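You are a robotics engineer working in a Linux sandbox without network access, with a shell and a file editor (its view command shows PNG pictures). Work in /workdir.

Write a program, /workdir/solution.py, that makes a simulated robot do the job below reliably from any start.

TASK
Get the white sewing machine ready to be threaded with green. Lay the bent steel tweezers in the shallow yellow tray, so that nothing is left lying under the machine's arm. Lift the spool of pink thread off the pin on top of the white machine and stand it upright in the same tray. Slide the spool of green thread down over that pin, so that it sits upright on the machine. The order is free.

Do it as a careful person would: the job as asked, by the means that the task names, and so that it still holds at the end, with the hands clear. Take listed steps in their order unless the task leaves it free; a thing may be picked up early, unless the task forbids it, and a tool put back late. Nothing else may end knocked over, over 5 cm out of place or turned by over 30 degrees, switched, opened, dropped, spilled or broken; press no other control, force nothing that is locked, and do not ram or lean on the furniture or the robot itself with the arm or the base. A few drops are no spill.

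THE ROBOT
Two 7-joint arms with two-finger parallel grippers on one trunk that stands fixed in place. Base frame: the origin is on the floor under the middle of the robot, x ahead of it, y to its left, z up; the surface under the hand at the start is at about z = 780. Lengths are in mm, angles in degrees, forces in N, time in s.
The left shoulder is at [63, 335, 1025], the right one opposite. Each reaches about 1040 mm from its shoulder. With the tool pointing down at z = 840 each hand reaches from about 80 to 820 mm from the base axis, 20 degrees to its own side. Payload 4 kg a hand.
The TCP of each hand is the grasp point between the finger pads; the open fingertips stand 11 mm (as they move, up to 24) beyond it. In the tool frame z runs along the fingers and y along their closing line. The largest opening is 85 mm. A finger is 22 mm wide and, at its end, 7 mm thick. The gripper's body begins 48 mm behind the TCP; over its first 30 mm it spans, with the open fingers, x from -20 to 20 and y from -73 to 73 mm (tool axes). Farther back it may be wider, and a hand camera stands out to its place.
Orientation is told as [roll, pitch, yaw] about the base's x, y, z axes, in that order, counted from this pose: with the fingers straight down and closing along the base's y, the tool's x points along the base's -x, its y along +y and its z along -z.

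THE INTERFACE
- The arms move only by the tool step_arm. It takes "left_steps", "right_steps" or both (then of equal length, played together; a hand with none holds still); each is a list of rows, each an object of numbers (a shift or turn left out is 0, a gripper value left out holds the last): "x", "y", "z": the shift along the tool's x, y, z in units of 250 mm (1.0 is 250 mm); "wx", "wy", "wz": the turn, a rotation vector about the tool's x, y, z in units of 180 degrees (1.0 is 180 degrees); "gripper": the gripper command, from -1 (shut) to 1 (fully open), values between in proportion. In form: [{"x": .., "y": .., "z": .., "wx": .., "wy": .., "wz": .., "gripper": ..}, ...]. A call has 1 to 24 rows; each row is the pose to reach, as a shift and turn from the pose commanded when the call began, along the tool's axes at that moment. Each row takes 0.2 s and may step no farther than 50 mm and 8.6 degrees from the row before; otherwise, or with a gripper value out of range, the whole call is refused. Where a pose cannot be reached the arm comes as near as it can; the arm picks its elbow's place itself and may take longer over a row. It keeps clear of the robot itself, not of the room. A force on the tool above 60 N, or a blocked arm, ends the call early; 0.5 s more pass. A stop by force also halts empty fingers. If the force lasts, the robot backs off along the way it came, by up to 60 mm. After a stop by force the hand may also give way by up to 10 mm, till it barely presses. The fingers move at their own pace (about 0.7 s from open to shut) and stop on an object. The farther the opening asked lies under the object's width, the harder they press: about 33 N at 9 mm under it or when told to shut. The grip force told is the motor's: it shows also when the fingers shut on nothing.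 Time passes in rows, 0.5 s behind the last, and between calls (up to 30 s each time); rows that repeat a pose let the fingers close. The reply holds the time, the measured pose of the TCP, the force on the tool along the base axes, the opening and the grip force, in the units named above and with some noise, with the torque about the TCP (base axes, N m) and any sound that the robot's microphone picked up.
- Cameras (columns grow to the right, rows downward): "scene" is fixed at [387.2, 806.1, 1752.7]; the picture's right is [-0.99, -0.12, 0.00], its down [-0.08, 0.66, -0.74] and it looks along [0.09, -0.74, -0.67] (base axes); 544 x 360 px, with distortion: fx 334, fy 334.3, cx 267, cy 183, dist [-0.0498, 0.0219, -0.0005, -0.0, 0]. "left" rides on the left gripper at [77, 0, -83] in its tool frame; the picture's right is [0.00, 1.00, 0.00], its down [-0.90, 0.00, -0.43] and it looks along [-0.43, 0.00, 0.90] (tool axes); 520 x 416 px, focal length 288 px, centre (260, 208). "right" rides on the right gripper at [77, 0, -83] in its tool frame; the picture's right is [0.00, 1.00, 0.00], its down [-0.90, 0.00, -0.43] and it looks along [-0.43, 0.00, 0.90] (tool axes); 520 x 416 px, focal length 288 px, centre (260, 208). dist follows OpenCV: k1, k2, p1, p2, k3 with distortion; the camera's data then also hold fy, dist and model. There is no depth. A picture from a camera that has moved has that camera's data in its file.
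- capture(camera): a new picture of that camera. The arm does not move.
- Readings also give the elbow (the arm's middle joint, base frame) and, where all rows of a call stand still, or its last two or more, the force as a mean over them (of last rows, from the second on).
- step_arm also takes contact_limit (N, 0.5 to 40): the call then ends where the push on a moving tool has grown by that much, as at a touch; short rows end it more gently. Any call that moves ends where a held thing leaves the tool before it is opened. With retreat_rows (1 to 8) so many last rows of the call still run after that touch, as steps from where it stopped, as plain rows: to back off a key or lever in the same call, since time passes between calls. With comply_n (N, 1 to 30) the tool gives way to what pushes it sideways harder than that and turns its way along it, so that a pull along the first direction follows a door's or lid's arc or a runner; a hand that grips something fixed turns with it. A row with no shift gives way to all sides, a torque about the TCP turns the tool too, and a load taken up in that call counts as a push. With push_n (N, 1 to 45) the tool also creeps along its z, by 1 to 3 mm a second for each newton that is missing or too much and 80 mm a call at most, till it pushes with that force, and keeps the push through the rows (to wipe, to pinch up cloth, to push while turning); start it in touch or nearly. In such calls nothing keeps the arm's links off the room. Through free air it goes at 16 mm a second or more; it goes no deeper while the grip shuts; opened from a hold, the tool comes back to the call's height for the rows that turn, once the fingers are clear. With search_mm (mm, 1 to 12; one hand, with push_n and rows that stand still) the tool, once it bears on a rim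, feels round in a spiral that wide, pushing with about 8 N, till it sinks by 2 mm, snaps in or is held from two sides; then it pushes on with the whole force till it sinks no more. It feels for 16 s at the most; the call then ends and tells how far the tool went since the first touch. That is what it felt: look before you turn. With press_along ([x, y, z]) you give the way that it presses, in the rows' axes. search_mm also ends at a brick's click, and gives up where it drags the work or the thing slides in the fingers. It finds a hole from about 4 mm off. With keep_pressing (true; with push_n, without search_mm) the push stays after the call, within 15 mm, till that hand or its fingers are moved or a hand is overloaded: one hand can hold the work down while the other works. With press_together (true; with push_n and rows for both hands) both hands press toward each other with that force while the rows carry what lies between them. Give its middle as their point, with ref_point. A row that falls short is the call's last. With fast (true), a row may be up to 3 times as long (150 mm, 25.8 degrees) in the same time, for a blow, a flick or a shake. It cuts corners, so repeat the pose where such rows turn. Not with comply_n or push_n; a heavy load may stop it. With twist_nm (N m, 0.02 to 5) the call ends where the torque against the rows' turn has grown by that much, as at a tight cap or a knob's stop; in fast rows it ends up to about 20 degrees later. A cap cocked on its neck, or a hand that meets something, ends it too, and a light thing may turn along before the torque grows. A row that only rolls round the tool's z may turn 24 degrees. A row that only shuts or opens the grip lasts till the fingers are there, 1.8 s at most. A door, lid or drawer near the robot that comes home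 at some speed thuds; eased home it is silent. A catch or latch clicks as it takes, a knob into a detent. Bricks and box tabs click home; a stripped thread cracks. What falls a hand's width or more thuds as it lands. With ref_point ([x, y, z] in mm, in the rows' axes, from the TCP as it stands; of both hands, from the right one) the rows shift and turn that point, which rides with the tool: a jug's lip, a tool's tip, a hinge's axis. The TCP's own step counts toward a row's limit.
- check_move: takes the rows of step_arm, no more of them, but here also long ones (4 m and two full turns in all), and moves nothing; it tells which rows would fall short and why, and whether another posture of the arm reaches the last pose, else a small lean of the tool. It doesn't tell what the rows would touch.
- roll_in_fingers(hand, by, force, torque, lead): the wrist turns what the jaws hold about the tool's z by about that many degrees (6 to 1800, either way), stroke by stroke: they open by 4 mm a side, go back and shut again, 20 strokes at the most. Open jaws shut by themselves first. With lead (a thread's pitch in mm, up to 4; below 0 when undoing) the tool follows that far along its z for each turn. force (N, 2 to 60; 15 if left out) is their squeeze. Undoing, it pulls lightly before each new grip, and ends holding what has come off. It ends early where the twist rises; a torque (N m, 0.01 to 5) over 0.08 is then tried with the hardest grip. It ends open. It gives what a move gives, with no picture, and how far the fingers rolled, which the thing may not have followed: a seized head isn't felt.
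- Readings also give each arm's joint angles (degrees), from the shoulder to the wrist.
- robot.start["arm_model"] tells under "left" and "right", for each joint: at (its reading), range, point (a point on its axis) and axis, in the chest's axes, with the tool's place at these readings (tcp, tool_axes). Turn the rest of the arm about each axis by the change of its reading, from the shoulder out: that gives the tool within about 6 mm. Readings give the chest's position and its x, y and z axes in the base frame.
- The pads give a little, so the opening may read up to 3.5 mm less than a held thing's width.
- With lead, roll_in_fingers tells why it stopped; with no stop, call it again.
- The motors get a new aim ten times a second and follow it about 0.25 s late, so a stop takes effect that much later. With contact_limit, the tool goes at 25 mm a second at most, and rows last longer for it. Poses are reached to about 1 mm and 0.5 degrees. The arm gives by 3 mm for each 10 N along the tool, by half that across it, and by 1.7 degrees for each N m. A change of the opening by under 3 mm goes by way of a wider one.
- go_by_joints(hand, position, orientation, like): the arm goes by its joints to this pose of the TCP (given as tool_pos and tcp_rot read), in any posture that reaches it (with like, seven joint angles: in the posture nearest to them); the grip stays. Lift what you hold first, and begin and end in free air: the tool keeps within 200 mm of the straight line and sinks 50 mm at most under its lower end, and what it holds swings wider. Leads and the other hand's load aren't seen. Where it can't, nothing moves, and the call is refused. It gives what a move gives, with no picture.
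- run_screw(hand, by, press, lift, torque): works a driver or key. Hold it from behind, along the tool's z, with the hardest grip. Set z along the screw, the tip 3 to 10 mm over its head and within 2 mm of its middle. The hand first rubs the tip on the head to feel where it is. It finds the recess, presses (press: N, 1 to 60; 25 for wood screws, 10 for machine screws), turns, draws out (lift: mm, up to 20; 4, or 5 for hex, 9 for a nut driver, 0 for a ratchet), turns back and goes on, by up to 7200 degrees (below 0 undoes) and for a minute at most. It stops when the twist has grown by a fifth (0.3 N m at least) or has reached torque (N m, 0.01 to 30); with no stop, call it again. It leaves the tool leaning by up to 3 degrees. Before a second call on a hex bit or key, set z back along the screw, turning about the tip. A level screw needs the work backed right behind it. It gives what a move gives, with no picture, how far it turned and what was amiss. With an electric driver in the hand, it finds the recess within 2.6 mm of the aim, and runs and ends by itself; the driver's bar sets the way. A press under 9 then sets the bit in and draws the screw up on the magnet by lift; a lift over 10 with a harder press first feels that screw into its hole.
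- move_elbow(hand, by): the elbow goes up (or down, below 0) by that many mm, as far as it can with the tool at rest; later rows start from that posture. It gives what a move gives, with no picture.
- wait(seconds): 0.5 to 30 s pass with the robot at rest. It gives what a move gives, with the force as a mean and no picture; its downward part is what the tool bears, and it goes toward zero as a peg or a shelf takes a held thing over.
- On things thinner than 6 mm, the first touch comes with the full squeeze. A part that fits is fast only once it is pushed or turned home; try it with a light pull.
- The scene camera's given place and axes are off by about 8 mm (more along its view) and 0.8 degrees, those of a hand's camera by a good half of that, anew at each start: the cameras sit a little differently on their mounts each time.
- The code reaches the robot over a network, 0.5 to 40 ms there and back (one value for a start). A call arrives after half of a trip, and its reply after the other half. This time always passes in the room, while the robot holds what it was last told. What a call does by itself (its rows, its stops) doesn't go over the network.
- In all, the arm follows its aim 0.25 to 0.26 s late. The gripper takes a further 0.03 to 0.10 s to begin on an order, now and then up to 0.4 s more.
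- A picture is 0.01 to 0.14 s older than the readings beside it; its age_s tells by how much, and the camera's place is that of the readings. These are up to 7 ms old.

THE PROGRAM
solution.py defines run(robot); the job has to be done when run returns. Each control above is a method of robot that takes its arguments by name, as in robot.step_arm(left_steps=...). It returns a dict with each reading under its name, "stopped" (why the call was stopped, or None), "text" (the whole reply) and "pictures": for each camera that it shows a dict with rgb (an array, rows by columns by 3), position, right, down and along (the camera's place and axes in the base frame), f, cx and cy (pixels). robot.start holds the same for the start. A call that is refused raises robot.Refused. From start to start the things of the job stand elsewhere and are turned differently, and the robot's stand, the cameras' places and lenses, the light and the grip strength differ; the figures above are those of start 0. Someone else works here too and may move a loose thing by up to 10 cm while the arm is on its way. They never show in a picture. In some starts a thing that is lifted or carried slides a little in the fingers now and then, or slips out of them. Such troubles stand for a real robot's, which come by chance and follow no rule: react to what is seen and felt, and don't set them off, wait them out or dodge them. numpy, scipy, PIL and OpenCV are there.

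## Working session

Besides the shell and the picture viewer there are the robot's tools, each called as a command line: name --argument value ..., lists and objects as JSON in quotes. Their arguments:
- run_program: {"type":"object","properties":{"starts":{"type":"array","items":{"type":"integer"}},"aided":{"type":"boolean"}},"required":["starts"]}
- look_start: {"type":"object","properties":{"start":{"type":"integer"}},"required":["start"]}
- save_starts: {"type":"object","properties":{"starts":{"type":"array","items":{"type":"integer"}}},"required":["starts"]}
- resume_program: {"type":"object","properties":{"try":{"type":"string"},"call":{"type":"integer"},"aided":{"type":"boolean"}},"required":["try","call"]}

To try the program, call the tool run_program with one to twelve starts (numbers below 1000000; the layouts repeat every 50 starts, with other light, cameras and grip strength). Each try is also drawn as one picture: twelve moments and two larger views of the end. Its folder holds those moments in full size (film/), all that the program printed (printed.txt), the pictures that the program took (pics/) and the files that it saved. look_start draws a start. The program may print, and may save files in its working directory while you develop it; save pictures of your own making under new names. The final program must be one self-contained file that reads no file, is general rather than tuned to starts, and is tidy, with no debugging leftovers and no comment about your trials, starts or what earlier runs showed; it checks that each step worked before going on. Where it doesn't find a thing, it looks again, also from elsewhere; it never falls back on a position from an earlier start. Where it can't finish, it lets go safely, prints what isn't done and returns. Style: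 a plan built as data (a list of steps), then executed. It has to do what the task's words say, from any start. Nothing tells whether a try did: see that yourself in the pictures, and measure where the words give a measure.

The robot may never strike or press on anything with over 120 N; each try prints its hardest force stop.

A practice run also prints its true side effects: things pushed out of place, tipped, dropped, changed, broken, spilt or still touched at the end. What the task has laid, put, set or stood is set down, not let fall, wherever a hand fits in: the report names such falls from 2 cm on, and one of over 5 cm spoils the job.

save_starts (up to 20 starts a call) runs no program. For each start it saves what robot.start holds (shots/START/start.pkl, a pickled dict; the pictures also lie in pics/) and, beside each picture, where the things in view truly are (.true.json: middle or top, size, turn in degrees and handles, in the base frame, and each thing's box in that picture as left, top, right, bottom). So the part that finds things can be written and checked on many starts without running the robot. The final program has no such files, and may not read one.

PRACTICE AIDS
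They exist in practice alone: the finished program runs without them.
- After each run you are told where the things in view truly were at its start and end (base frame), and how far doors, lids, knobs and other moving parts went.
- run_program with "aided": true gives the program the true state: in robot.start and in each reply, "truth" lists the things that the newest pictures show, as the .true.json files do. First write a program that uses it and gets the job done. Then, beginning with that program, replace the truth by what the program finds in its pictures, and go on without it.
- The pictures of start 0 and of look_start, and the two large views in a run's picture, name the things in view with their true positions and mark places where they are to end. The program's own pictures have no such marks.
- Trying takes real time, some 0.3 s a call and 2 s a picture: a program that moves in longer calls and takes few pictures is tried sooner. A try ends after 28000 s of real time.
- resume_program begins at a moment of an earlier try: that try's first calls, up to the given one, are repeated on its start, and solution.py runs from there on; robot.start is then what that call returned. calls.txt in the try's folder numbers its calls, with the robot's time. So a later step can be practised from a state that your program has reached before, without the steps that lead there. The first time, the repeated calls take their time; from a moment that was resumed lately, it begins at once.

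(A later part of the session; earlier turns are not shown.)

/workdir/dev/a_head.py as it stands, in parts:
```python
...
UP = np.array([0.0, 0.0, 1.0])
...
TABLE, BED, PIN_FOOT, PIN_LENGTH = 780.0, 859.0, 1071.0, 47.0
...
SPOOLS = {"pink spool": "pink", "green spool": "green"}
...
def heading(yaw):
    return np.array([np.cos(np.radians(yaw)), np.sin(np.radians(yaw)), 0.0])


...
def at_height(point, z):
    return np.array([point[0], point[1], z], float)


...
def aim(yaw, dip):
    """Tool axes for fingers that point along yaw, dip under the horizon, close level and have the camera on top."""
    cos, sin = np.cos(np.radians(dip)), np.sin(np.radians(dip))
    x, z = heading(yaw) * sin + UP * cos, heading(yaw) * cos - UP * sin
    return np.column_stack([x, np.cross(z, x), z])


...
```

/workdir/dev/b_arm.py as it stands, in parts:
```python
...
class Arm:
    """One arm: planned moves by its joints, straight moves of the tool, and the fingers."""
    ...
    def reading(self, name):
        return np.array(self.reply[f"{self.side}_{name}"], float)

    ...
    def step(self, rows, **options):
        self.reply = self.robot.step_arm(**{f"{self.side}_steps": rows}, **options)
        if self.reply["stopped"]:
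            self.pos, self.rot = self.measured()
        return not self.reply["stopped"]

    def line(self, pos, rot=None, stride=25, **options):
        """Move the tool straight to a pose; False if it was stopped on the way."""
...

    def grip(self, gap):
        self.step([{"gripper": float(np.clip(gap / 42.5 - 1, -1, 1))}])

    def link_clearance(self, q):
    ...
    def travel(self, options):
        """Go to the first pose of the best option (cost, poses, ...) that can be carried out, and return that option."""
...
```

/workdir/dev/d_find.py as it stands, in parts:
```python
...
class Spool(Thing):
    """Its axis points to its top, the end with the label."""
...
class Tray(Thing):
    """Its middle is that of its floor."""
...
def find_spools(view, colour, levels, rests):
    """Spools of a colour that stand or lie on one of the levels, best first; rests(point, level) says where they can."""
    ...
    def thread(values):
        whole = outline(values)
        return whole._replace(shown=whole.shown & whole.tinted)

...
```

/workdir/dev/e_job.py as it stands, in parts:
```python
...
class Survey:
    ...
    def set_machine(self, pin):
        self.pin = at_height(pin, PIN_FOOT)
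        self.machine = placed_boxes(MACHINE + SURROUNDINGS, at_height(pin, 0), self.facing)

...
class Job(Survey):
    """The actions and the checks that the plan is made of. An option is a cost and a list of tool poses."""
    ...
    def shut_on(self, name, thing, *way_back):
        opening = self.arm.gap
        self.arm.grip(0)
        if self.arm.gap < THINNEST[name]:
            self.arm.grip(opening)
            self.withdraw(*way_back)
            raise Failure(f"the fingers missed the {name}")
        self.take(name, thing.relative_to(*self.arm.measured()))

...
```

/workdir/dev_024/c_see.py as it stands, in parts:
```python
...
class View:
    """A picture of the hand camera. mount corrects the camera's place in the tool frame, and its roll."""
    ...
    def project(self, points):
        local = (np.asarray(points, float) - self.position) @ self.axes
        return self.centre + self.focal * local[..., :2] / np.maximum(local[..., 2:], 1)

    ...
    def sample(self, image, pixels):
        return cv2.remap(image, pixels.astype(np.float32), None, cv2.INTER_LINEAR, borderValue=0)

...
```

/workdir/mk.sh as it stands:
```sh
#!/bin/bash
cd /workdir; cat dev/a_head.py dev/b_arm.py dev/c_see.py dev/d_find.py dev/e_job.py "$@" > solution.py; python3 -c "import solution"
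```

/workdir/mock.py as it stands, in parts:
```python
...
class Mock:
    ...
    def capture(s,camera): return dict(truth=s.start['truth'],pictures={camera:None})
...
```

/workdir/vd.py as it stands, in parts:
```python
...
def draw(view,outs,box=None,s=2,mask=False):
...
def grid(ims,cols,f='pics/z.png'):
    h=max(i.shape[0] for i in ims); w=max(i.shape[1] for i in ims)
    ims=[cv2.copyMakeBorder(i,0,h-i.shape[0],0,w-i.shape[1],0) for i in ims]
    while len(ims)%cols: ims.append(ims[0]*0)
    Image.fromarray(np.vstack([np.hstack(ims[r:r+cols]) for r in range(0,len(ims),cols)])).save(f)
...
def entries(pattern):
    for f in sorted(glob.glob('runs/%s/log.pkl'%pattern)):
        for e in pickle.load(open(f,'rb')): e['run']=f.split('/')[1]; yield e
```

View /workdir/runs/036_start114/film.png

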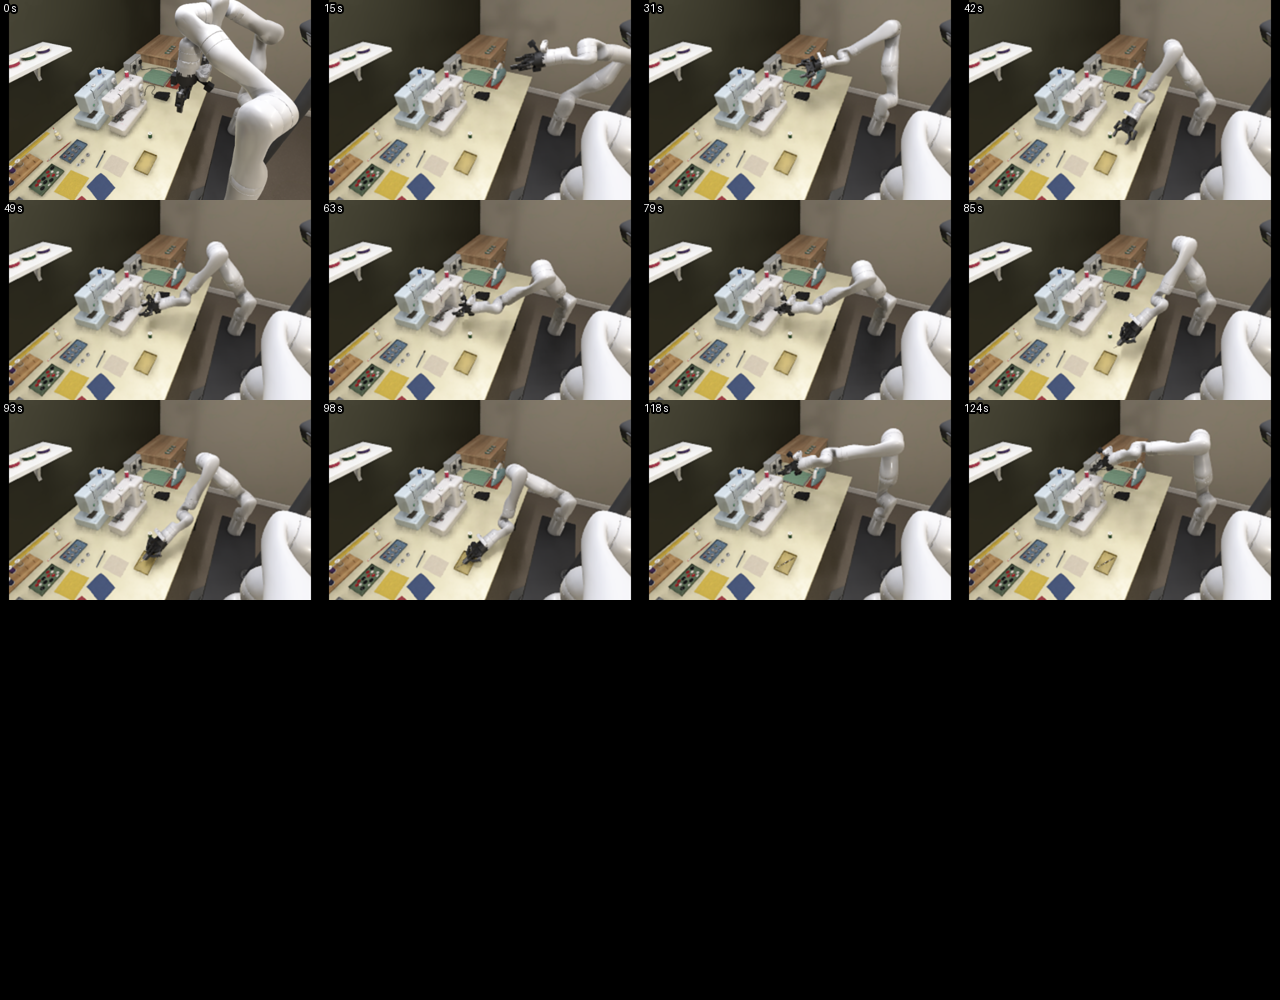

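```bash
cd /workdir && ls runs/036_start114/pics | tail -4; cat sh.py | head -30; python3 - <<'P'
from vd import *
ims=[]
for run,tags in (('036_start121',None),('036_start29',None)):
    E=list(entries(run))
    k=[i for i,e in enumerate(E) if e['held']=='pink spool'][0]
    for e in (E[1],E[k-1],E[k],E[k+1]):
        v=View(e['pic'],e['gap'],e['mount']); c=v.project(e['pin']+[0,15,20+(60 if e is E[k+1] else 0)])
        r=int(v.focal*60/np.linalg.norm(e['pin']-v.position)); x,y=int(c[0]-r),int(c[1]-r)
        ims.append(cv2.resize(draw(v,[],(x,y,2*r,2*r),1),(400,400),interpolation=cv2.INTER_CUBIC))
grid(ims,4)
P
```

```text
058_right.json
058_right.png
062_right.json
062_right.png
"""sh.py run cols scale [run/]idx[:x,y,w,h|:tw|gr|pi|tr[:size]] ... -> pics/z.png"""
import sys,functools; from vd import *
run,cols,sc=sys.argv[1],int(sys.argv[2]),float(sys.argv[3]); ims=[]
load=functools.lru_cache(lambda r:pickle.load(open('runs/%s/log.pkl'%r,'rb')))
for a in sys.argv[4:]:
    r=run
    if '/' in a: r,a=a.split('/')
    L=load(r); i,*b=a.split(':'); e=L[int(i)]; im=e['pic']['rgb']
    if b:
        if ',' in b[0]: x,y,w,h=map(int,b[0].split(','))
        else:
            n={'tw':'bent tweezers','gr':'thread spool','pi':'thread spool','tr':'empty parts tray'}[b[0]]; w=h=int(b[1]) if len(b)>1 else 60
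            v=View(e['pic'],e['gap'],e['mount']); P=[np.array(o.get('centre') or o['top']) for o in e['truth'] if o['name']==n]
            p=v.project(min(P,key=lambda p:np.linalg.norm(v.project(p)-[260,220]))); x,y=int(p[0]-w/2),int(p[1]-h/2)
        im=cv2.copyMakeBorder(im,300,300,300,300,0)[y+300:y+300+h,x+300:x+300+w]
    im=cv2.resize(im,None,fx=sc,fy=sc,interpolation=cv2.INTER_CUBIC); cv2.putText(im,i,(3,14),0,.5,(255,0,0),1); ims.append(im)
grid(ims,cols)
```

View /workdir/pics/z.png

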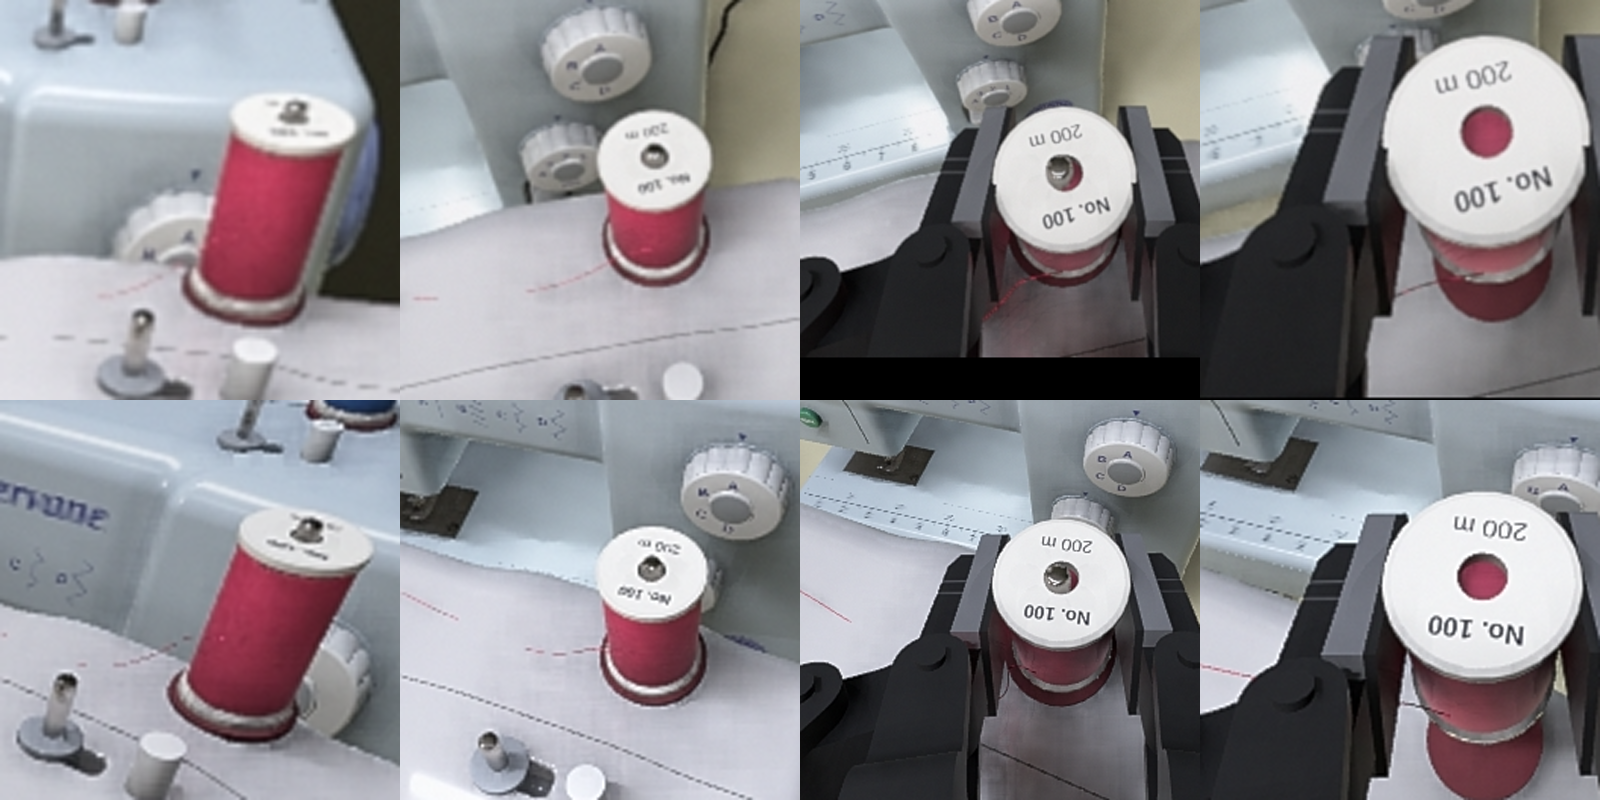

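```bash
cd /workdir && cat > tv17.py <<'P'
from vd import *
# thread path: score 3D points by the redness ridge seen in many views of the untouched spool
views=[]
for e in entries('03[16]_*'):
    T=[o for o in e['truth'] if 'pin' in o['name']]
    P=[o for o in e['truth'] if o['name']=='thread spool' and o['centre'][2]>1080]
    if e['held'] or not T or not P or e['pin'] is None or abs(P[0]['yaw']-96)>1: continue
    v=View(e['pic'],e['gap'],e['mount']); pin=np.array(T[0]['top'])
    if np.linalg.norm(v.position-pin)>330 or not v.sample(v.clear,v.project(pin[None,None]))[0,0]: continue
    sp=find_spools(v,'pink',[PIN_FOOT],lambda p,l:True)
    if not sp or not sp[0].upright: continue
    r,g,b=v.rgb.transpose(2,0,1); red=(r-g)/(r+g+40); red=cv2.GaussianBlur(red,(0,0),.6)-cv2.medianBlur(red,5)
    views.append((v,red.clip(0,.03),at_height(sp[0].middle,1071)))
print(len(views))
X,Z=np.meshgrid(np.arange(-45,20,.5),np.arange(-12,40,.5))
for y in (16,19,22,26,30,35,40,50,60,80,100,120,140):
    S=[v.sample(red,v.project(pin+np.stack([X,X*0+y,Z],-1))) for v,red,pin in views]
    far=[np.linalg.norm(v.position-pin)>220 for v,_,pin in views]
    a=np.mean([s for s,f in zip(S,far) if f],0); b=np.mean([s for s,f in zip(S,far) if not f],0)
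    s=cv2.GaussianBlur(np.sqrt(a*b),(0,0),1.5); k=np.unravel_index(s.argmax(),s.shape); print(y,'x',X[k],'z',Z[k],'%.4f'%s[k])
P
python3 tv17.py; for r in runs/0{24,27,31,36}_*; do echo -n "$(basename $r) $(grep -h 'approach pink' $r/trace.txt | head -1 | grep -o 'yaw.*dip [0-9]*'); "; done
```

```text
56
16 x 1.5 z -4.5 0.0151
19 x 10.0 z -1.0 0.0081
22 x 14.0 z -6.5 0.0060
26 x -45.0 z 15.5 0.0086
30 x -12.5 z 3.0 0.0068
35 x -7.0 z -9.0 0.0061
40 x -6.0 z -12.0 0.0047
50 x -25.5 z 37.0 0.0018
60 x -17.5 z 20.0 0.0032
80 x -4.5 z -6.0 0.0061
100 x -2.5 z -5.0 0.0069
120 x 1.0 z -6.5 0.0049
140 x 1.0 z -0.5 0.0070
024_start0 yaw 0 dip 29; 024_start1 yaw -9 dip 29; 024_start2 yaw 10 dip 29; 024_start5 yaw -9 dip 29; 024_start6 yaw -9 dip 29; 024_start7 yaw -8 dip 29; 027_start10 yaw -9 dip 29; 027_start11 yaw 10 dip 29; 027_start12 yaw 10 dip 29; 027_start14 yaw 0 dip 29; 027_start15 yaw 0 dip 29; 027_start16 yaw 12 dip 29; 027_start17 yaw 0 dip 29; 027_start18 yaw 0 dip 29; 027_start19 yaw -9 dip 29; 027_start20 yaw 0 dip 29; 027_start21 yaw 0 dip 29; 027_start22 yaw -9 dip 29; 031_start12 yaw 10 dip 29; 031_start13 yaw 9 dip 26; 031_start19 yaw -9 dip 29; 031_start22 yaw 20 dip 29; 031_start23 yaw 20 dip 29; 031_start24 yaw 0 dip 29; 031_start25 yaw 0 dip 29; 031_start26 yaw 20 dip 29; 031_start28 yaw 0 dip 29; 031_start29 ; 036_start106 yaw -19 dip 29; 036_start111 yaw 10 dip 29; 036_start113 yaw 10 dip 23; 036_start114 yaw 0 dip 29; 036_start116 yaw 20 dip 29; 036_start121 yaw -10 dip 29; 036_start155 yaw 0 dip 29; 036_start29 yaw 20 dip 29; 036_start54 yaw -9 dip 29; 036_start62 yaw 1 dip 29; 036_start65 ; 036_start77 yaw -10 dip 29; 
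```

```bash
cd /workdir && cat dev/x_res.py; cat > dev/x_res.py <<'P'


def run(robot):
    arm = Arm(robot, "right", lambda: [])
    print(arm.pos.round(1), arm.gap, robot.start["clock"])
    arm.grip(0)
    print(arm.gap, arm.reply["stopped"], arm.reply["clock"])
    robot.capture(camera="right")
P
./mk.sh dev/x_res.py
```

```text
def run(robot):
    j=Job(Tap(robot)); A=j.arm
    j.robot.capture(camera='right'); print(A.pos,A.gap)
    print(A.swing(np.array([77.,38,5,124,-51,-46,13])),A.reply['stopped'],A.reading('ft_force'))
```

resume_program --try "036_start114" --call 50

```text
start 114: the program ran to its end; ended at 132 s after 2 calls; force stops 0; side effects: spool pink is still touched; picture: runs/037_start114/film.png
truly, at the start (base frame, mm): bent tweezers middle [818.0, -76.0, 865.0], turned 62.0 degrees; empty parts tray top [520.0, 180.0, 782.0], turned -90.0 degrees; thread spool middle [852.0, -205.0, 1093.0], turned 96.0 degrees; thread spool middle [581.0, -1.0, 801.0], turned 66.0 degrees; front machine spool pin top [852.0, -205.0, 1071.0], turned -90.0 degrees
truly, at the end (base frame, mm): bent tweezers middle [522.0, 181.0, 787.0], turned 57.0 degrees; empty parts tray top [521.0, 180.0, 782.0], turned -90.0 degrees; thread spool middle [852.0, -204.0, 1093.0], turned 99.0 degrees; thread spool middle [581.0, -1.0, 801.0], turned 66.0 degrees; front machine spool pin top [852.0, -205.0, 1071.0], turned -90.0 degrees; thread from the spool middle [831.0, -116.0, 1071.0]; front machine stitch dial middle [746.0, -208.0, 1010.0], turned to 0.0 degrees (shut 0.0, open 180.0); front machine tension dial middle [808.0, -62.0, 1073.0], turned to 80.0 degrees (shut 0.0, open 200.0); rear machine stitch dial middle [973.0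, -199.0, 1008.0], turned to 0.0 degrees (shut 0.0, open 180.0); rear machine bobbin winder middle [1010.0, -141.0, 1073.0], slid to 0.0 (shut 0.0, open 10.0); front machine stitch length dial middle [746.0, -208.0, 944.0], turned to 40.0 degrees (shut 0.0, open 120.0); sewing machine middle [807.0, -102.0, 949.0], turned -90.0 degrees; rear machine stitch length dial middle [971.0, -175.0, 930.0], turned to 40.0 degrees (shut 0.0, open 120.0); thread spool middle [1058.0, -163.0, 1093.0], turned 65.0 degrees; rear machine tension dial middle [1000.0, -25.0, 1073.0], turned to 80.0 degrees (shut 0.0, open 200.0); rear machine handwheel middle [1067.0, -262.0, 998.0], turned to 0.0 degrees (shut 0.0, open 360.0)
truly, parts that move: front machine stitch dial turns from 0 (shut) to 180 (open) degrees: 0 at the start, 0 to 0 on the way, 0 at the end; front machine stitch length dial turns from 0 (shut) to 120 (open) degrees: 40 at the start, 40 to 40 on the way, 40 at the end; front machine tension dial turns from 0 (shut) to 200 (open) degrees: 80 at the start, 80 to 80 on the way, 80 at the end; front machine handwheel turns from 0 (shut) to 360 (open) degrees: -0 at the start, -0 to -0 on the way, 0 at the end; front machine reverse lever slides from 0 (shut) to 13 (open) mm: -0 at the start, -0 to -0 on the way, -0 at the end; tweezers leg turns from 0 (shut) to 3 (open) degrees: -0 at the start, -0 to 3.1 on the way, -0 at the end; front machine threader grip turns from 0 (shut) to 10 (open) degrees: -0 at the start, -0 to -0 on the way, -0 at the end; front machine presser foot slides from 0 (shut) to 9 (open) mm: -0 at the start, -0 to -0 on the way, -0 at the end
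[ 847.8 -202.4 1102.3] 46.3 130.6
27.5 None 131.5
```

```bash
cd /workdir && cat > dev/x_res.py <<'P'


def run(robot):
    arm = Arm(robot, "right", lambda: [])
    p0, rnd = arm.pos.copy(), np.random.default_rng(1)
    for dz in (0, -5, -9):
        for k in range(25):
            arm.line(p0 + [0, rnd.uniform(-3, 1), dz + rnd.uniform(-1, 1)], stride=4)
            arm.grip(0)
            if k == 0:
                robot.capture(camera="right")
            arm.grip(46)
            if arm.reply["stopped"]:
                print("stop", dz, k, arm.reply["stopped"], flush=True)
                return
            open("progress.txt", "a").write("%d %d\n" % (dz, k))
        print("ok", dz, flush=True)
P
./mk.sh dev/x_res.py
```

```text
(no output)
```

resume_program --try "036_start114" --call 50

```text
start 114: the program ran to its end; ended at 347 s after 228 calls; force stops 0; side effects: none; picture: runs/038_start114/film.png
truly, at the start (base frame, mm): bent tweezers middle [818.0, -76.0, 865.0], turned 62.0 degrees; empty parts tray top [520.0, 180.0, 782.0], turned -90.0 degrees; thread spool middle [852.0, -205.0, 1093.0], turned 96.0 degrees; thread spool middle [581.0, -1.0, 801.0], turned 66.0 degrees; front machine spool pin top [852.0, -205.0, 1071.0], turned -90.0 degrees
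truly, at the end (base frame, mm): bent tweezers middle [522.0, 181.0, 787.0], turned 57.0 degrees; empty parts tray top [521.0, 180.0, 782.0], turned -90.0 degrees; thread spool middle [852.0, -205.0, 1093.0], turned 91.0 degrees; thread spool middle [581.0, -1.0, 801.0], turned 66.0 degrees; front machine spool pin top [852.0, -205.0, 1071.0], turned -90.0 degrees; thread from the spool middle [836.0, -120.0, 1071.0]; front machine stitch dial middle [746.0, -208.0, 1010.0], turned to 0.0 degrees (shut 0.0, open 180.0); front machine tension dial middle [808.0, -62.0, 1073.0], turned to 80.2 degrees (shut 0.0, open 200.0); rear machine stitch dial middle [973.0, -199.0, 1008.0], turned to 0.0 degrees (shut 0.0, open 180.0); rear machine bobbin winder middle [1010.0, -141.0, 1073.0], slid to 0.0 (shut 0.0, open 10.0); front machine stitch length dial middle [746.0, -208.0, 944.0], turned to 40.0 degrees (shut 0.0, open 120.0); sewing machine middle [807.0, -102.0, 949.0], turned -90.0 degrees; rear machine stitch length dial middle [971.0, -175.0, 930.0], turned to 40.0 degrees (shut 0.0, open 120.0); thread spool middle [1058.0, -163.0, 1093.0], turned 65.0 degrees; rear machine tension dial middle [1000.0, -25.0, 1073.0], turned to 80.0 degrees (shut 0.0, open 200.0); rear machine handwheel middle [1067.0, -262.0, 998.0], turned to 0.0 degrees (shut 0.0, open 360.0)
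truly, parts that move: front machine bobbin winder slides from 0 (shut) to 10 (open) mm: 0 at the start, 0 to 0 on the way, 0 at the end; front machine stitch dial turns from 0 (shut) to 180 (open) degrees: 0 at the start, 0 to 0 on the way, 0 at the end; front machine tension dial turns from 0 (shut) to 200 (open) degrees: 80 at the start, 80 to 80.2 on the way, 80.2 at the end; rear machine stitch dial turns from 0 (shut) to 180 (open) degrees: 0 at the start, 0 to 0 on the way, 0 at the end; rear machine bobbin winder slides from 0 (shut) to 10 (open) mm: 0 at the start, 0 to 0 on the way, 0 at the end; front machine stitch length dial turns from 0 (shut) to 120 (open) degrees: 40 at the start, 40 to 40 on the way, 40 at the end; front machine take-up lever slides from 0 (shut) to 46 (open) mm: 0 at the start, 0 to 0 on the way, 0 at the end; rear machine stitch length dial turns from 0 (shut) to 120 (open) degrees: 40 at the start, 40 to 40 on the way, 40 at the end
ok 0
ok -5
ok -9
```

```bash
cd /workdir; cat > dev/x_res.py <<'P'


def run(robot):
    arm = Arm(robot, "right", lambda: [])
    p0, rnd = arm.pos.copy(), np.random.default_rng(2)
    for k in range(400):
        d = np.array([rnd.uniform(-2, 2), rnd.uniform(-6, 2), rnd.uniform(-3, 1)])
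        shift = arm.rot.T @ (p0 + d - arm.pos) / 250
        arm.pos = p0 + d
        row = dict(zip("xyz", shift.tolist()))
        arm.step([dict(row, gripper=0.08)] * 5 + [dict(row, gripper=-1)] * 5)
        open("progress.txt", "a").write("%d %s %.1f %s\n" % (k, d.round(1), arm.gap, arm.reply["stopped"]))
        if arm.reply["stopped"]:
            print("stop", k, d, arm.reply["stopped"], flush=True)
            return
        arm.step([{"gripper": 0.08}])
    print("ok")
P
./mk.sh dev/x_res.py
```

```text
(no output)
```

resume_program --try "036_start114" --call 50

```text
start 114: the program ran to its end; ended at 562 s after 221 calls; force stops 0; side effects: the physics blew up; spare machine is still touched; spare machine tension dial is still touched; spool green was dragged, not carried; picture: runs/039_start114/film.png
truly, at the start (base frame, mm): bent tweezers middle [818.0, -76.0, 865.0], turned 62.0 degrees; empty parts tray top [520.0, 180.0, 782.0], turned -90.0 degrees; thread spool middle [852.0, -205.0, 1093.0], turned 96.0 degrees; thread spool middle [581.0, -1.0, 801.0], turned 66.0 degrees; front machine spool pin top [852.0, -205.0, 1071.0], turned -90.0 degrees
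truly, parts that move: front machine bobbin winder slides from 0 (shut) to 10 (open) mm: 0 at the start, 0 to 0 on the way, 0 at the end; front machine stitch dial turns from 0 (shut) to 180 (open) degrees: 0 at the start, 0 to 0 on the way, 0 at the end; front machine tension dial turns from 0 (shut) to 200 (open) degrees: 80 at the start, 79.4 to 80 on the way, 79.4 at the end; rear machine stitch dial turns from 0 (shut) to 180 (open) degrees: 0 at the start, 0 to 0 on the way, 0 at the end; rear machine bobbin winder slides from 0 (shut) to 10 (open) mm: 0 at the start, 0 to 0 on the way, 0 at the end; front machine stitch length dial turns from 0 (shut) to 120 (open) degrees: 40 at the start, 40 to 40 on the way, 40 at the end; front machine take-up lever slides from 0 (shut) to 46 (open) mm: 0 at the start, 0 to 0 on the way, 0 at the end; rear machine stitch length dial turns from 0 (shut) to 120 (open) degrees: 40 at the start, 40 to 40 on the way, 40 at the end
stop 110 [ 0.6364555  -4.21333268  0.21262031] stopped in row 1: the simulation cannot go on; the commanded pose is now the measured one
```

```bash
cd /workdir; tail -5 runs/039_start114/progress.txt; tail -4 runs/039_start114/calls.txt; cat runs/039_start114/printed.txt; awk '{print $(NF-1)}' runs/039_start114/progress.txt | sort | uniq -c | head
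```

```text
106 [1.3 1.3 0.3] 27.3 None
107 [-0.6 -3.1 -2. ] 26.7 None
108 [-1.8 -2.2  0.4] 26.8 None
109 [ 1.1 -0.7  0.4] 26.7 None
110 [ 0.6 -4.2  0.2] 66.2 stopped in row 1: the simulation cannot go on; the commanded pose is now the measured one
268 557.2 s step_arm
269 559.9 s step_arm
270 560.9 s step_arm
271 562.2 s step_arm
stop 110 [ 0.6364555  -4.21333268  0.21262031] stopped in row 1: the simulation cannot go on; the commanded pose is now the measured one
      1 26.4
      5 26.5
     11 26.6
     18 26.7
     25 26.8
     19 26.9
      8 27.0
      6 27.1
      7 27.2
      6 27.3
```

```bash
cd /workdir; cat > dev/x_res.py <<'P'


def run(robot):
    arm = Arm(robot, "right", lambda: [])
    p0, rnd = arm.pos.copy(), np.random.default_rng(2)
    def state():
        T = robot.capture(camera="right")["truth"]
        th = [o for o in T if o["name"] == "thread from the spool"]
        sp = min([o for o in T if o["name"] == "thread spool"], key=lambda o: np.linalg.norm(o["centre"] - p0))
        return np.r_[th[0]["centre"] if th else [np.nan] * 3, sp["yaw"]]
    np.set_printoptions(precision=1, suppress=True, linewidth=200)
    last = state()
    for k in range(28):
        d = np.array([0, (-4.5, -4.5, -0.5, -0.5)[k % 4], -1])
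        arm.line(p0 + d)
        t = arm.reply["clock"]
        if k % 2:
            arm.step([{"gripper": g / 42.5 - 1} for g in (33, 29.5, 26, 22.5, 19, 0)])
        else:
            arm.grip(0)
        now = state()
        print(k, "gentle" if k % 2 else "fast  ", d[1], "t %.1f" % (arm.reply["clock"] - t), arm.gap, arm.reading("ft_force"), now - last, flush=True)
        arm.grip(46)
        last = state()
P
./mk.sh dev/x_res.py
```

```text
(no output)
```

resume_program --try "036_start114" --call 50 --aided true

```text
start 114: the program ran to its end; ended at 227 s after 141 calls; force stops 0; side effects: none; picture: runs/040_start114/film.png
truly, at the start (base frame, mm): bent tweezers middle [818.0, -76.0, 865.0], turned 62.0 degrees; empty parts tray top [520.0, 180.0, 782.0], turned -90.0 degrees; thread spool middle [852.0, -205.0, 1093.0], turned 96.0 degrees; thread spool middle [581.0, -1.0, 801.0], turned 66.0 degrees; front machine spool pin top [852.0, -205.0, 1071.0], turned -90.0 degrees
truly, at the end (base frame, mm): bent tweezers middle [522.0, 181.0, 787.0], turned 57.0 degrees; empty parts tray top [521.0, 180.0, 782.0], turned -90.0 degrees; thread spool middle [852.0, -206.0, 1093.0], turned 104.0 degrees; thread spool middle [581.0, -1.0, 801.0], turned 66.0 degrees; front machine spool pin top [852.0, -205.0, 1071.0], turned -90.0 degrees; thread from the spool middle [827.0, -121.0, 1071.0]; front machine stitch dial middle [746.0, -208.0, 1010.0], turned to 0.0 degrees (shut 0.0, open 180.0); front machine tension dial middle [808.0, -62.0, 1073.0], turned to 80.0 degrees (shut 0.0, open 200.0); rear machine stitch dial middle [973.0, -199.0, 1008.0], turned to 0.0 degrees (shut 0.0, open 180.0); rear machine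 bobbin winder middle [1010.0, -141.0, 1073.0], slid to 0.0 (shut 0.0, open 10.0); front machine stitch length dial middle [746.0, -208.0, 944.0], turned to 40.0 degrees (shut 0.0, open 120.0); sewing machine middle [807.0, -102.0, 949.0], turned -90.0 degrees; rear machine stitch length dial middle [971.0, -175.0, 930.0], turned to 40.0 degrees (shut 0.0, open 120.0); thread spool middle [1058.0, -163.0, 1093.0], turned 65.0 degrees; rear machine tension dial middle [1000.0, -25.0, 1073.0], turned to 80.0 degrees (shut 0.0, open 200.0); rear machine handwheel middle [1067.0, -262.0, 998.0], turned to 0.0 degrees (shut 0.0, open 360.0)
truly, parts that move: front machine bobbin winder slides from 0 (shut) to 10 (open) mm: 0 at the start, 0 to 0 on the way, 0 at the end; front machine stitch dial turns from 0 (shut) to 180 (open) degrees: 0 at the start, 0 to 0 on the way, 0 at the end; front machine tension dial turns from 0 (shut) to 200 (open) degrees: 80 at the start, 80 to 80 on the way, 80 at the end; rear machine stitch dial turns from 0 (shut) to 180 (open) degrees: 0 at the start, 0 to 0 on the way, 0 at the end; rear machine bobbin winder slides from 0 (shut) to 10 (open) mm: 0 at the start, 0 to 0 on the way, 0 at the end; front machine stitch length dial turns from 0 (shut) to 120 (open) degrees: 40 at the start, 40 to 40 on the way, 40 at the end; front machine take-up lever slides from 0 (shut) to 46 (open) mm: 0 at the start, 0 to 0 on the way, 0 at the end; rear machine stitch length dial turns from 0 (shut) to 120 (open) degrees: 40 at the start, 40 to 40 on the way, 40 at the end
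0 fast   -4.5 t 1.1 27.3 [-1.1  1.3  0. ] [ -9. -10.   0.   1.]
1 gentle -4.5 t 2.2 27.0 [-1.1  2.8 -0.8] [0. 0. 0. 1.]
2 fast   -0.5 t 1.1 27.0 [ 0.7 -2.   0.7] [-5.  5.  0.  3.]
3 gentle -0.5 t 2.2 27.3 [ 1.3 -1.9  0.1] [0. 0. 0. 1.]
4 fast   -4.5 t 1.2 26.9 [0.1 2.6 0.5] [ 0. -1.  0.  2.]
5 gentle -4.5 t 2.2 27.0 [-0.8  2.4  0.1] [0. 0. 0. 0.]
6 fast   -0.5 t 1.2 26.7 [-0.4 -1.   0.2] [ 9. -1.  0.  0.]
7 gentle -0.5 t 2.0 27.1 [0.  0.6 0.9] [-3.  1.  0.  1.]
8 fast   -4.5 t 0.9 26.8 [0.6 2.5 0.8] [ 0. -1.  0.  1.]
9 gentle -4.5 t 2.3 26.8 [0.  3.6 0. ] [0. 0. 0. 0.]
10 fast   -0.5 t 1.2 26.5 [-0.3  0.  -0.2] [-4.  1.  0.  0.]
11 gentle -0.5 t 2.0 26.9 [ 0.3 -0.1  0.7] [0. 0. 0. 0.]
12 fast   -4.5 t 1.1 26.6 [-0.1  2.9  0.8] [-1.  1.  0. -1.]
13 gentle -4.5 t 2.1 26.5 [1.1 3.5 0.1] [ 0.  0.  0. -1.]
14 fast   -0.5 t 1.1 26.7 [ 0.3 -0.5  0.5] [ 4. -3.  0.  1.]
15 gentle -0.5 t 2.0 26.9 [-0.2  0.2  0.7] [0. 0. 0. 0.]
16 fast   -4.5 t 1.2 26.7 [0.6 2.1 1. ] [-2.  1.  0. -2.]
17 gentle -4.5 t 2.2 27.0 [0.5 3.2 1.3] [ 0.  0.  0. -1.]
18 fast   -0.5 t 1.2 26.8 [-0.3 -0.6 -0.3] [-4.  4.  0.  1.]
19 gentle -0.5 t 2.0 26.8 [ 0.7  0.3 -0.1] [ 4. -7.  0.  0.]
20 fast   -4.5 t 1.7 26.7 [-0.1  2.6 -0.3] [-1.  3.  0.  0.]
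21 gentle -4.5 t 2.3 26.6 [0.6 3.9 1.2] [ 0.  0.  0. -1.]
22 fast   -0.5 t 1.2 26.9 [ 0.1 -0.6  0.6] [-1.  2.  0.  1.]
23 gentle -0.5 t 2.1 26.7 [ 0.5 -0.2  0.3] [0. 0. 0. 0.]
24 fast   -4.5 t 1.1 26.7 [-0.4  2.6 -0.3] [-1. -1.  0. -1.]
25 gentle -4.5 t 2.1 26.9 [-0.8  3.   0.2] [0. 0. 0. 0.]
26 fast   -0.5 t 1.1 27.0 [-0.4  0.8 -0.2] [ 8. -2.  0.  0.]
27 gentle -0.5 t 1.9 26.9 [-0.2  0.4 -0.8] [-11.   0.   0.   0.]
```

```bash
cd /workdir && python3 - <<'P'
f='dev/x_res.py'; s=open(f).read()
a=s.index('    for k in range(28)')
s=s[:a]+'''    V = {"A": (33, 29.5, 26, 22.5, 19), "B": (34, 30.8, 27.7, 24.6, 21.5), "C": np.linspace(33, 19, 20).tolist(), "D": (32, 28.8, 25.6, 22.4)}
    out = {n: [] for n in V}
    for k in range(12):
      for n in V:
        d = np.array([rnd.uniform(-1, 1), (-0.5, -2.5, -4.5)[k % 3], -1])
        arm.line(p0 + d)
        t = arm.reply["clock"]
        arm.step([{"gripper": g / 42.5 - 1} for g in V[n]])
        now = state()
        out[n].append((np.linalg.norm((now - last)[:2]), arm.reply["clock"] - t, arm.gap, float(arm.reading("gripper_force"))))
        arm.grip(46)
        last = state()
        out[n][-1] += (np.linalg.norm((now - last)[:2]),)
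    for n in V:
        A = np.array(out[n]); print(n, "shut", A[:, 0], "open", A[:, 4], A[:, 1:4].mean(0))
'''
open(f,'w').write(s)
P
./mk.sh dev/x_res.py
```

```text
(no output)
```

resume_program --try "036_start114" --call 50 --aided true

```text
start 114: the program ran to its end; ended at 361 s after 241 calls; force stops 0; side effects: none; picture: runs/041_start114/film.png
truly, at the start (base frame, mm): bent tweezers middle [818.0, -76.0, 865.0], turned 62.0 degrees; empty parts tray top [520.0, 180.0, 782.0], turned -90.0 degrees; thread spool middle [852.0, -205.0, 1093.0], turned 96.0 degrees; thread spool middle [581.0, -1.0, 801.0], turned 66.0 degrees; front machine spool pin top [852.0, -205.0, 1071.0], turned -90.0 degrees
truly, at the end (base frame, mm): bent tweezers middle [522.0, 181.0, 787.0], turned 57.0 degrees; empty parts tray top [521.0, 180.0, 782.0], turned -90.0 degrees; thread spool middle [852.0, -206.0, 1093.0], turned 106.0 degrees; thread spool middle [581.0, -1.0, 801.0], turned 66.0 degrees; front machine spool pin top [852.0, -205.0, 1071.0], turned -90.0 degrees; thread from the spool middle [834.0, -121.0, 1071.0]; front machine stitch dial middle [746.0, -208.0, 1010.0], turned to 0.0 degrees (shut 0.0, open 180.0); front machine tension dial middle [808.0, -62.0, 1073.0], turned to 80.0 degrees (shut 0.0, open 200.0); rear machine stitch dial middle [973.0, -199.0, 1008.0], turned to 0.0 degrees (shut 0.0, open 180.0); rear machine bobbin winder middle [1010.0, -141.0, 1073.0], slid to 0.0 (shut 0.0, open 10.0); front machine stitch length dial middle [746.0, -208.0, 944.0], turned to 40.0 degrees (shut 0.0, open 120.0); sewing machine middle [807.0, -102.0, 949.0], turned -90.0 degrees; rear machine stitch length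 dial middle [971.0, -175.0, 930.0], turned to 40.0 degrees (shut 0.0, open 120.0); thread spool middle [1058.0, -163.0, 1093.0], turned 65.0 degrees; rear machine tension dial middle [1000.0, -25.0, 1073.0], turned to 80.0 degrees (shut 0.0, open 200.0); rear machine handwheel middle [1067.0, -262.0, 998.0], turned to 0.0 degrees (shut 0.0, open 360.0)
truly, parts that move: front machine bobbin winder slides from 0 (shut) to 10 (open) mm: 0 at the start, 0 to 0 on the way, 0 at the end; front machine stitch dial turns from 0 (shut) to 180 (open) degrees: 0 at the start, 0 to 0 on the way, 0 at the end; front machine tension dial turns from 0 (shut) to 200 (open) degrees: 80 at the start, 80 to 80 on the way, 80 at the end; rear machine stitch dial turns from 0 (shut) to 180 (open) degrees: 0 at the start, 0 to 0 on the way, 0 at the end; rear machine bobbin winder slides from 0 (shut) to 10 (open) mm: 0 at the start, 0 to 0 on the way, 0 at the end; front machine stitch length dial turns from 0 (shut) to 120 (open) degrees: 40 at the start, 40 to 40 on the way, 40 at the end; front machine take-up lever slides from 0 (shut) to 46 (open) mm: 0 at the start, 0 to 0 on the way, 0 at the end; rear machine stitch length dial turns from 0 (shut) to 120 (open) degrees: 40 at the start, 40 to 40 on the way, 40 at the end
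A shut [1.  1.4 0.  0.  3.6 0.  0.  0.  0.  0.  0.  0. ] open [0. 0. 0. 0. 0. 0. 0. 0. 0. 0. 0. 0.] [ 2.  26.9 24.2]
B shut [0.  0.  0.  0.  0.  0.  7.3 0.  0.  0.  0.  0. ] open [0. 0. 0. 0. 0. 0. 0. 0. 0. 0. 0. 0.] [ 2.1 26.9 16. ]
C shut [0.  0.  0.  3.6 0.  0.  1.  0.  0.  0.  0.  0. ] open [0. 0. 0. 0. 0. 0. 0. 0. 0. 0. 0. 0.] [ 5.8 26.9 24.4]
D shut [10.8  0.   0.   0.   0.   0.   1.   0.   0.   5.1  0.   0. ] open [0. 0. 0. 0. 0. 0. 0. 0. 0. 0. 0. 0.] [ 1.7 26.9 13.8]
```

```bash
cd /workdir && python3 - <<'P'
f='dev/b_arm.py'; s=open(f).read()
s=s.replace('''    def grip(self, gap):
        self.step([{"gripper": float(np.clip(gap / 42.5 - 1, -1, 1))}])
''','''    def grip(self, *gaps):
        """Move the fingers through these openings."""
        self.step([{"gripper": float(np.clip(gap / 42.5 - 1, -1, 1))} for gap in gaps])
''')
open(f,'w').write(s)
f='dev/e_job.py'; s=open(f).read()
s=s.replace('''        opening = self.arm.gap
        self.arm.grip(0)
''','''        """Take hold of a thing; of a spool in small steps, so that the fingers do not jolt it and its thread."""
        opening = self.arm.gap
        self.arm.grip(*np.arange(18.4, opening - 4, 3.1)[::-1] if name in SPOOLS else (), 0)
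''')
open(f,'w').write(s)
P
cat > dev/x_res.py <<'P'


def run(robot):
    j = Job(robot); arm = j.arm
    j.set_machine(np.array([852, -205, 1071.])); j.things["tray"] = Tray(np.array([520, 180, 782.]), heading(90))
    j.mounts = [np.array([0, 0, 0, 0.])] * 3
    j.shut_on("pink spool", Spool(j.pin + 21.5 * UP, UP))
    print("shut", arm.reply["clock"], arm.gap)
    arm.line(arm.pos + 60 * UP, stride=6)
    for shift in (123 * UP - 70 * heading(0), -160 * heading(0)):
        arm.line(arm.pos + shift, stride=8)
    home = arm.pos, arm.rot
    for k in range(40):
        for pose in ((np.array([470, 100, 905.]), aim((30, 75, 105, 50)[k % 4], 30)), home):
            r = arm.travel([(0, [pose])])
            open("progress.txt", "a").write("%d %.1f %s %.1f %s\n" % (k, arm.reply["clock"], bool(r), arm.gap, arm.reply["stopped"]))
            if arm.reply["stopped"] or arm.gap < 20:
                print("stop", k, arm.reply["stopped"], arm.gap)
                return
    print("ok")
P
./mk.sh dev/x_res.py; python3 sh.py 036_start65 3 1 0 1 2 3 4 5
```

```text
(no output)
```

View /workdir/pics/z.png

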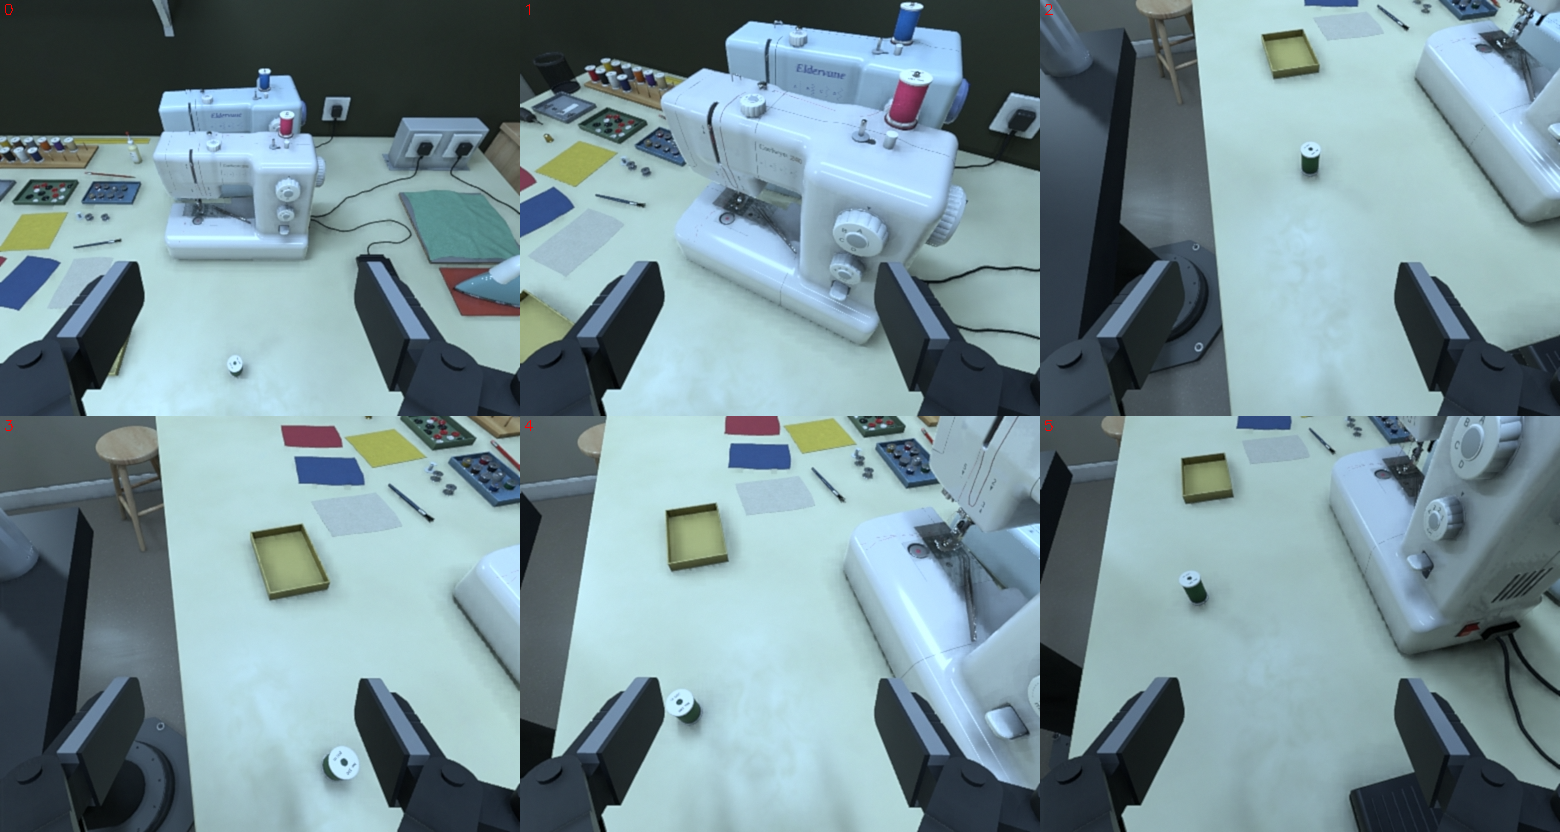

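resume_program --try "036_start114" --call 50

```text
start 114: the program ran to its end; ended at 149 s after 6 calls; force stops 0; side effects: spool pink tipped; picture: runs/042_start114/film.png
truly, at the start (base frame, mm): bent tweezers middle [818.0, -76.0, 865.0], turned 62.0 degrees; empty parts tray top [520.0, 180.0, 782.0], turned -90.0 degrees; thread spool middle [852.0, -205.0, 1093.0], turned 96.0 degrees; thread spool middle [581.0, -1.0, 801.0], turned 66.0 degrees; front machine spool pin top [852.0, -205.0, 1071.0], turned -90.0 degrees
truly, at the end (base frame, mm): bent tweezers middle [522.0, 181.0, 787.0], turned 57.0 degrees; empty parts tray top [521.0, 180.0, 782.0], turned -90.0 degrees; thread spool middle [812.0, -228.0, 1081.0], turned 79.0 degrees; thread spool middle [581.0, -1.0, 801.0], turned 66.0 degrees; front machine spool pin top [852.0, -205.0, 1071.0], turned -90.0 degrees; tweezers leg middle [511.0, 172.0, 787.0], turned to -0.0 degrees (shut 0.0, open 3.0); empty parts tray middle [521.0, 180.0, 789.0], turned -90.0 degrees; calico swatch middle [674.0, 267.0, 780.0]; needle thread middle [793.0, 23.0, 867.0]; front machine bobbin cover middle [796.0, -2.0, 861.0], slid to 0.0 (shut 0.0, open 32.0); bobbin middle [797.0, 0.0, 853.0], turned -90.0 degrees; lint brush middle [780.0, 271.0, 784.0], turned -78.0 degrees; front machine presser foot middle [843.0, -1.0, 895.0], slid to -0.0 (shut 0.0, open 9.0); denim swatch middle [673.0, 406.0, 781.0]; sewing machine middle [807.0, -102.0, 949.0], turned -90.0 degrees; front machine tension dial middle [808.0, -62.0, 1073.0], turned to 80.0 degrees (shut 0.0, open 200.0)
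truly, parts that move: front machine bobbin winder slides from 0 (shut) to 10 (open) mm: 0 at the start, 0 to 0 on the way, 0 at the end; front machine stitch dial turns from 0 (shut) to 180 (open) degrees: 0 at the start, 0 to 0 on the way, 0 at the end; front machine tension dial turns from 0 (shut) to 200 (open) degrees: 80 at the start, 80 to 80 on the way, 80 at the end; rear machine stitch dial turns from 0 (shut) to 180 (open) degrees: 0 at the start, 0 to 0 on the way, 0 at the end; rear machine bobbin winder slides from 0 (shut) to 10 (open) mm: 0 at the start, 0 to 0 on the way, 0 at the end; front machine stitch length dial turns from 0 (shut) to 120 (open) degrees: 40 at the start, 40 to 40 on the way, 40 at the end; front machine take-up lever slides from 0 (shut) to 46 (open) mm: 0 at the start, 0 to 0 on the way, 0 at the end; rear machine stitch length dial turns from 0 (shut) to 120 (open) degrees: 40 at the start, 40 to 40 on the way, 40 at the end
shut 133.3 27.3
stop 0 None 0.0
```

```bash
cd /workdir && tail -7 runs/042_start114/calls.txt; ls runs/042_start114/film; grep -l "lost the" runs/*/printed.txt | tr '\n' ' '; echo; grep -h "lost the pink" -B12 runs/0[23]*/trace.txt | grep -E "shut pink|lost the pink" | cut -c1-100
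```

```text
50 130.6 s step_arm
51 133.3 s step_arm
52 136.1 s step_arm
53 139.1 s step_arm
54 143.9 s step_arm
55 146.6 s go_by_joints
56 149.1 s go_by_joints
00_126s.png
01_126s.png
02_133s.png
03_133s.png
04_133s.png
05_133s.png
06_144s.png
07_144s.png
08_144s.png
09_144s.png
10_149s.png
11_149s.png
runs/022_start13/printed.txt runs/022_start8/printed.txt runs/023_start26/printed.txt runs/023_start9/printed.txt runs/024_start5/printed.txt runs/027_start14/printed.txt runs/027_start19/printed.txt runs/031_start12/printed.txt runs/031_start22/printed.txt runs/031_start28/printed.txt runs/036_start113/printed.txt 
   shut pink spool gap 26.8 [-6.  -0.6  8.9] [ 87.   0. -50.]
 155.7 approach tray FAIL the fingers lost the pink spool
   shut pink spool gap 27.7 [-6.4  0.1 10.1] [ 87.   0. -50.]
 211.5 approach tray FAIL the fingers lost the pink spool
```

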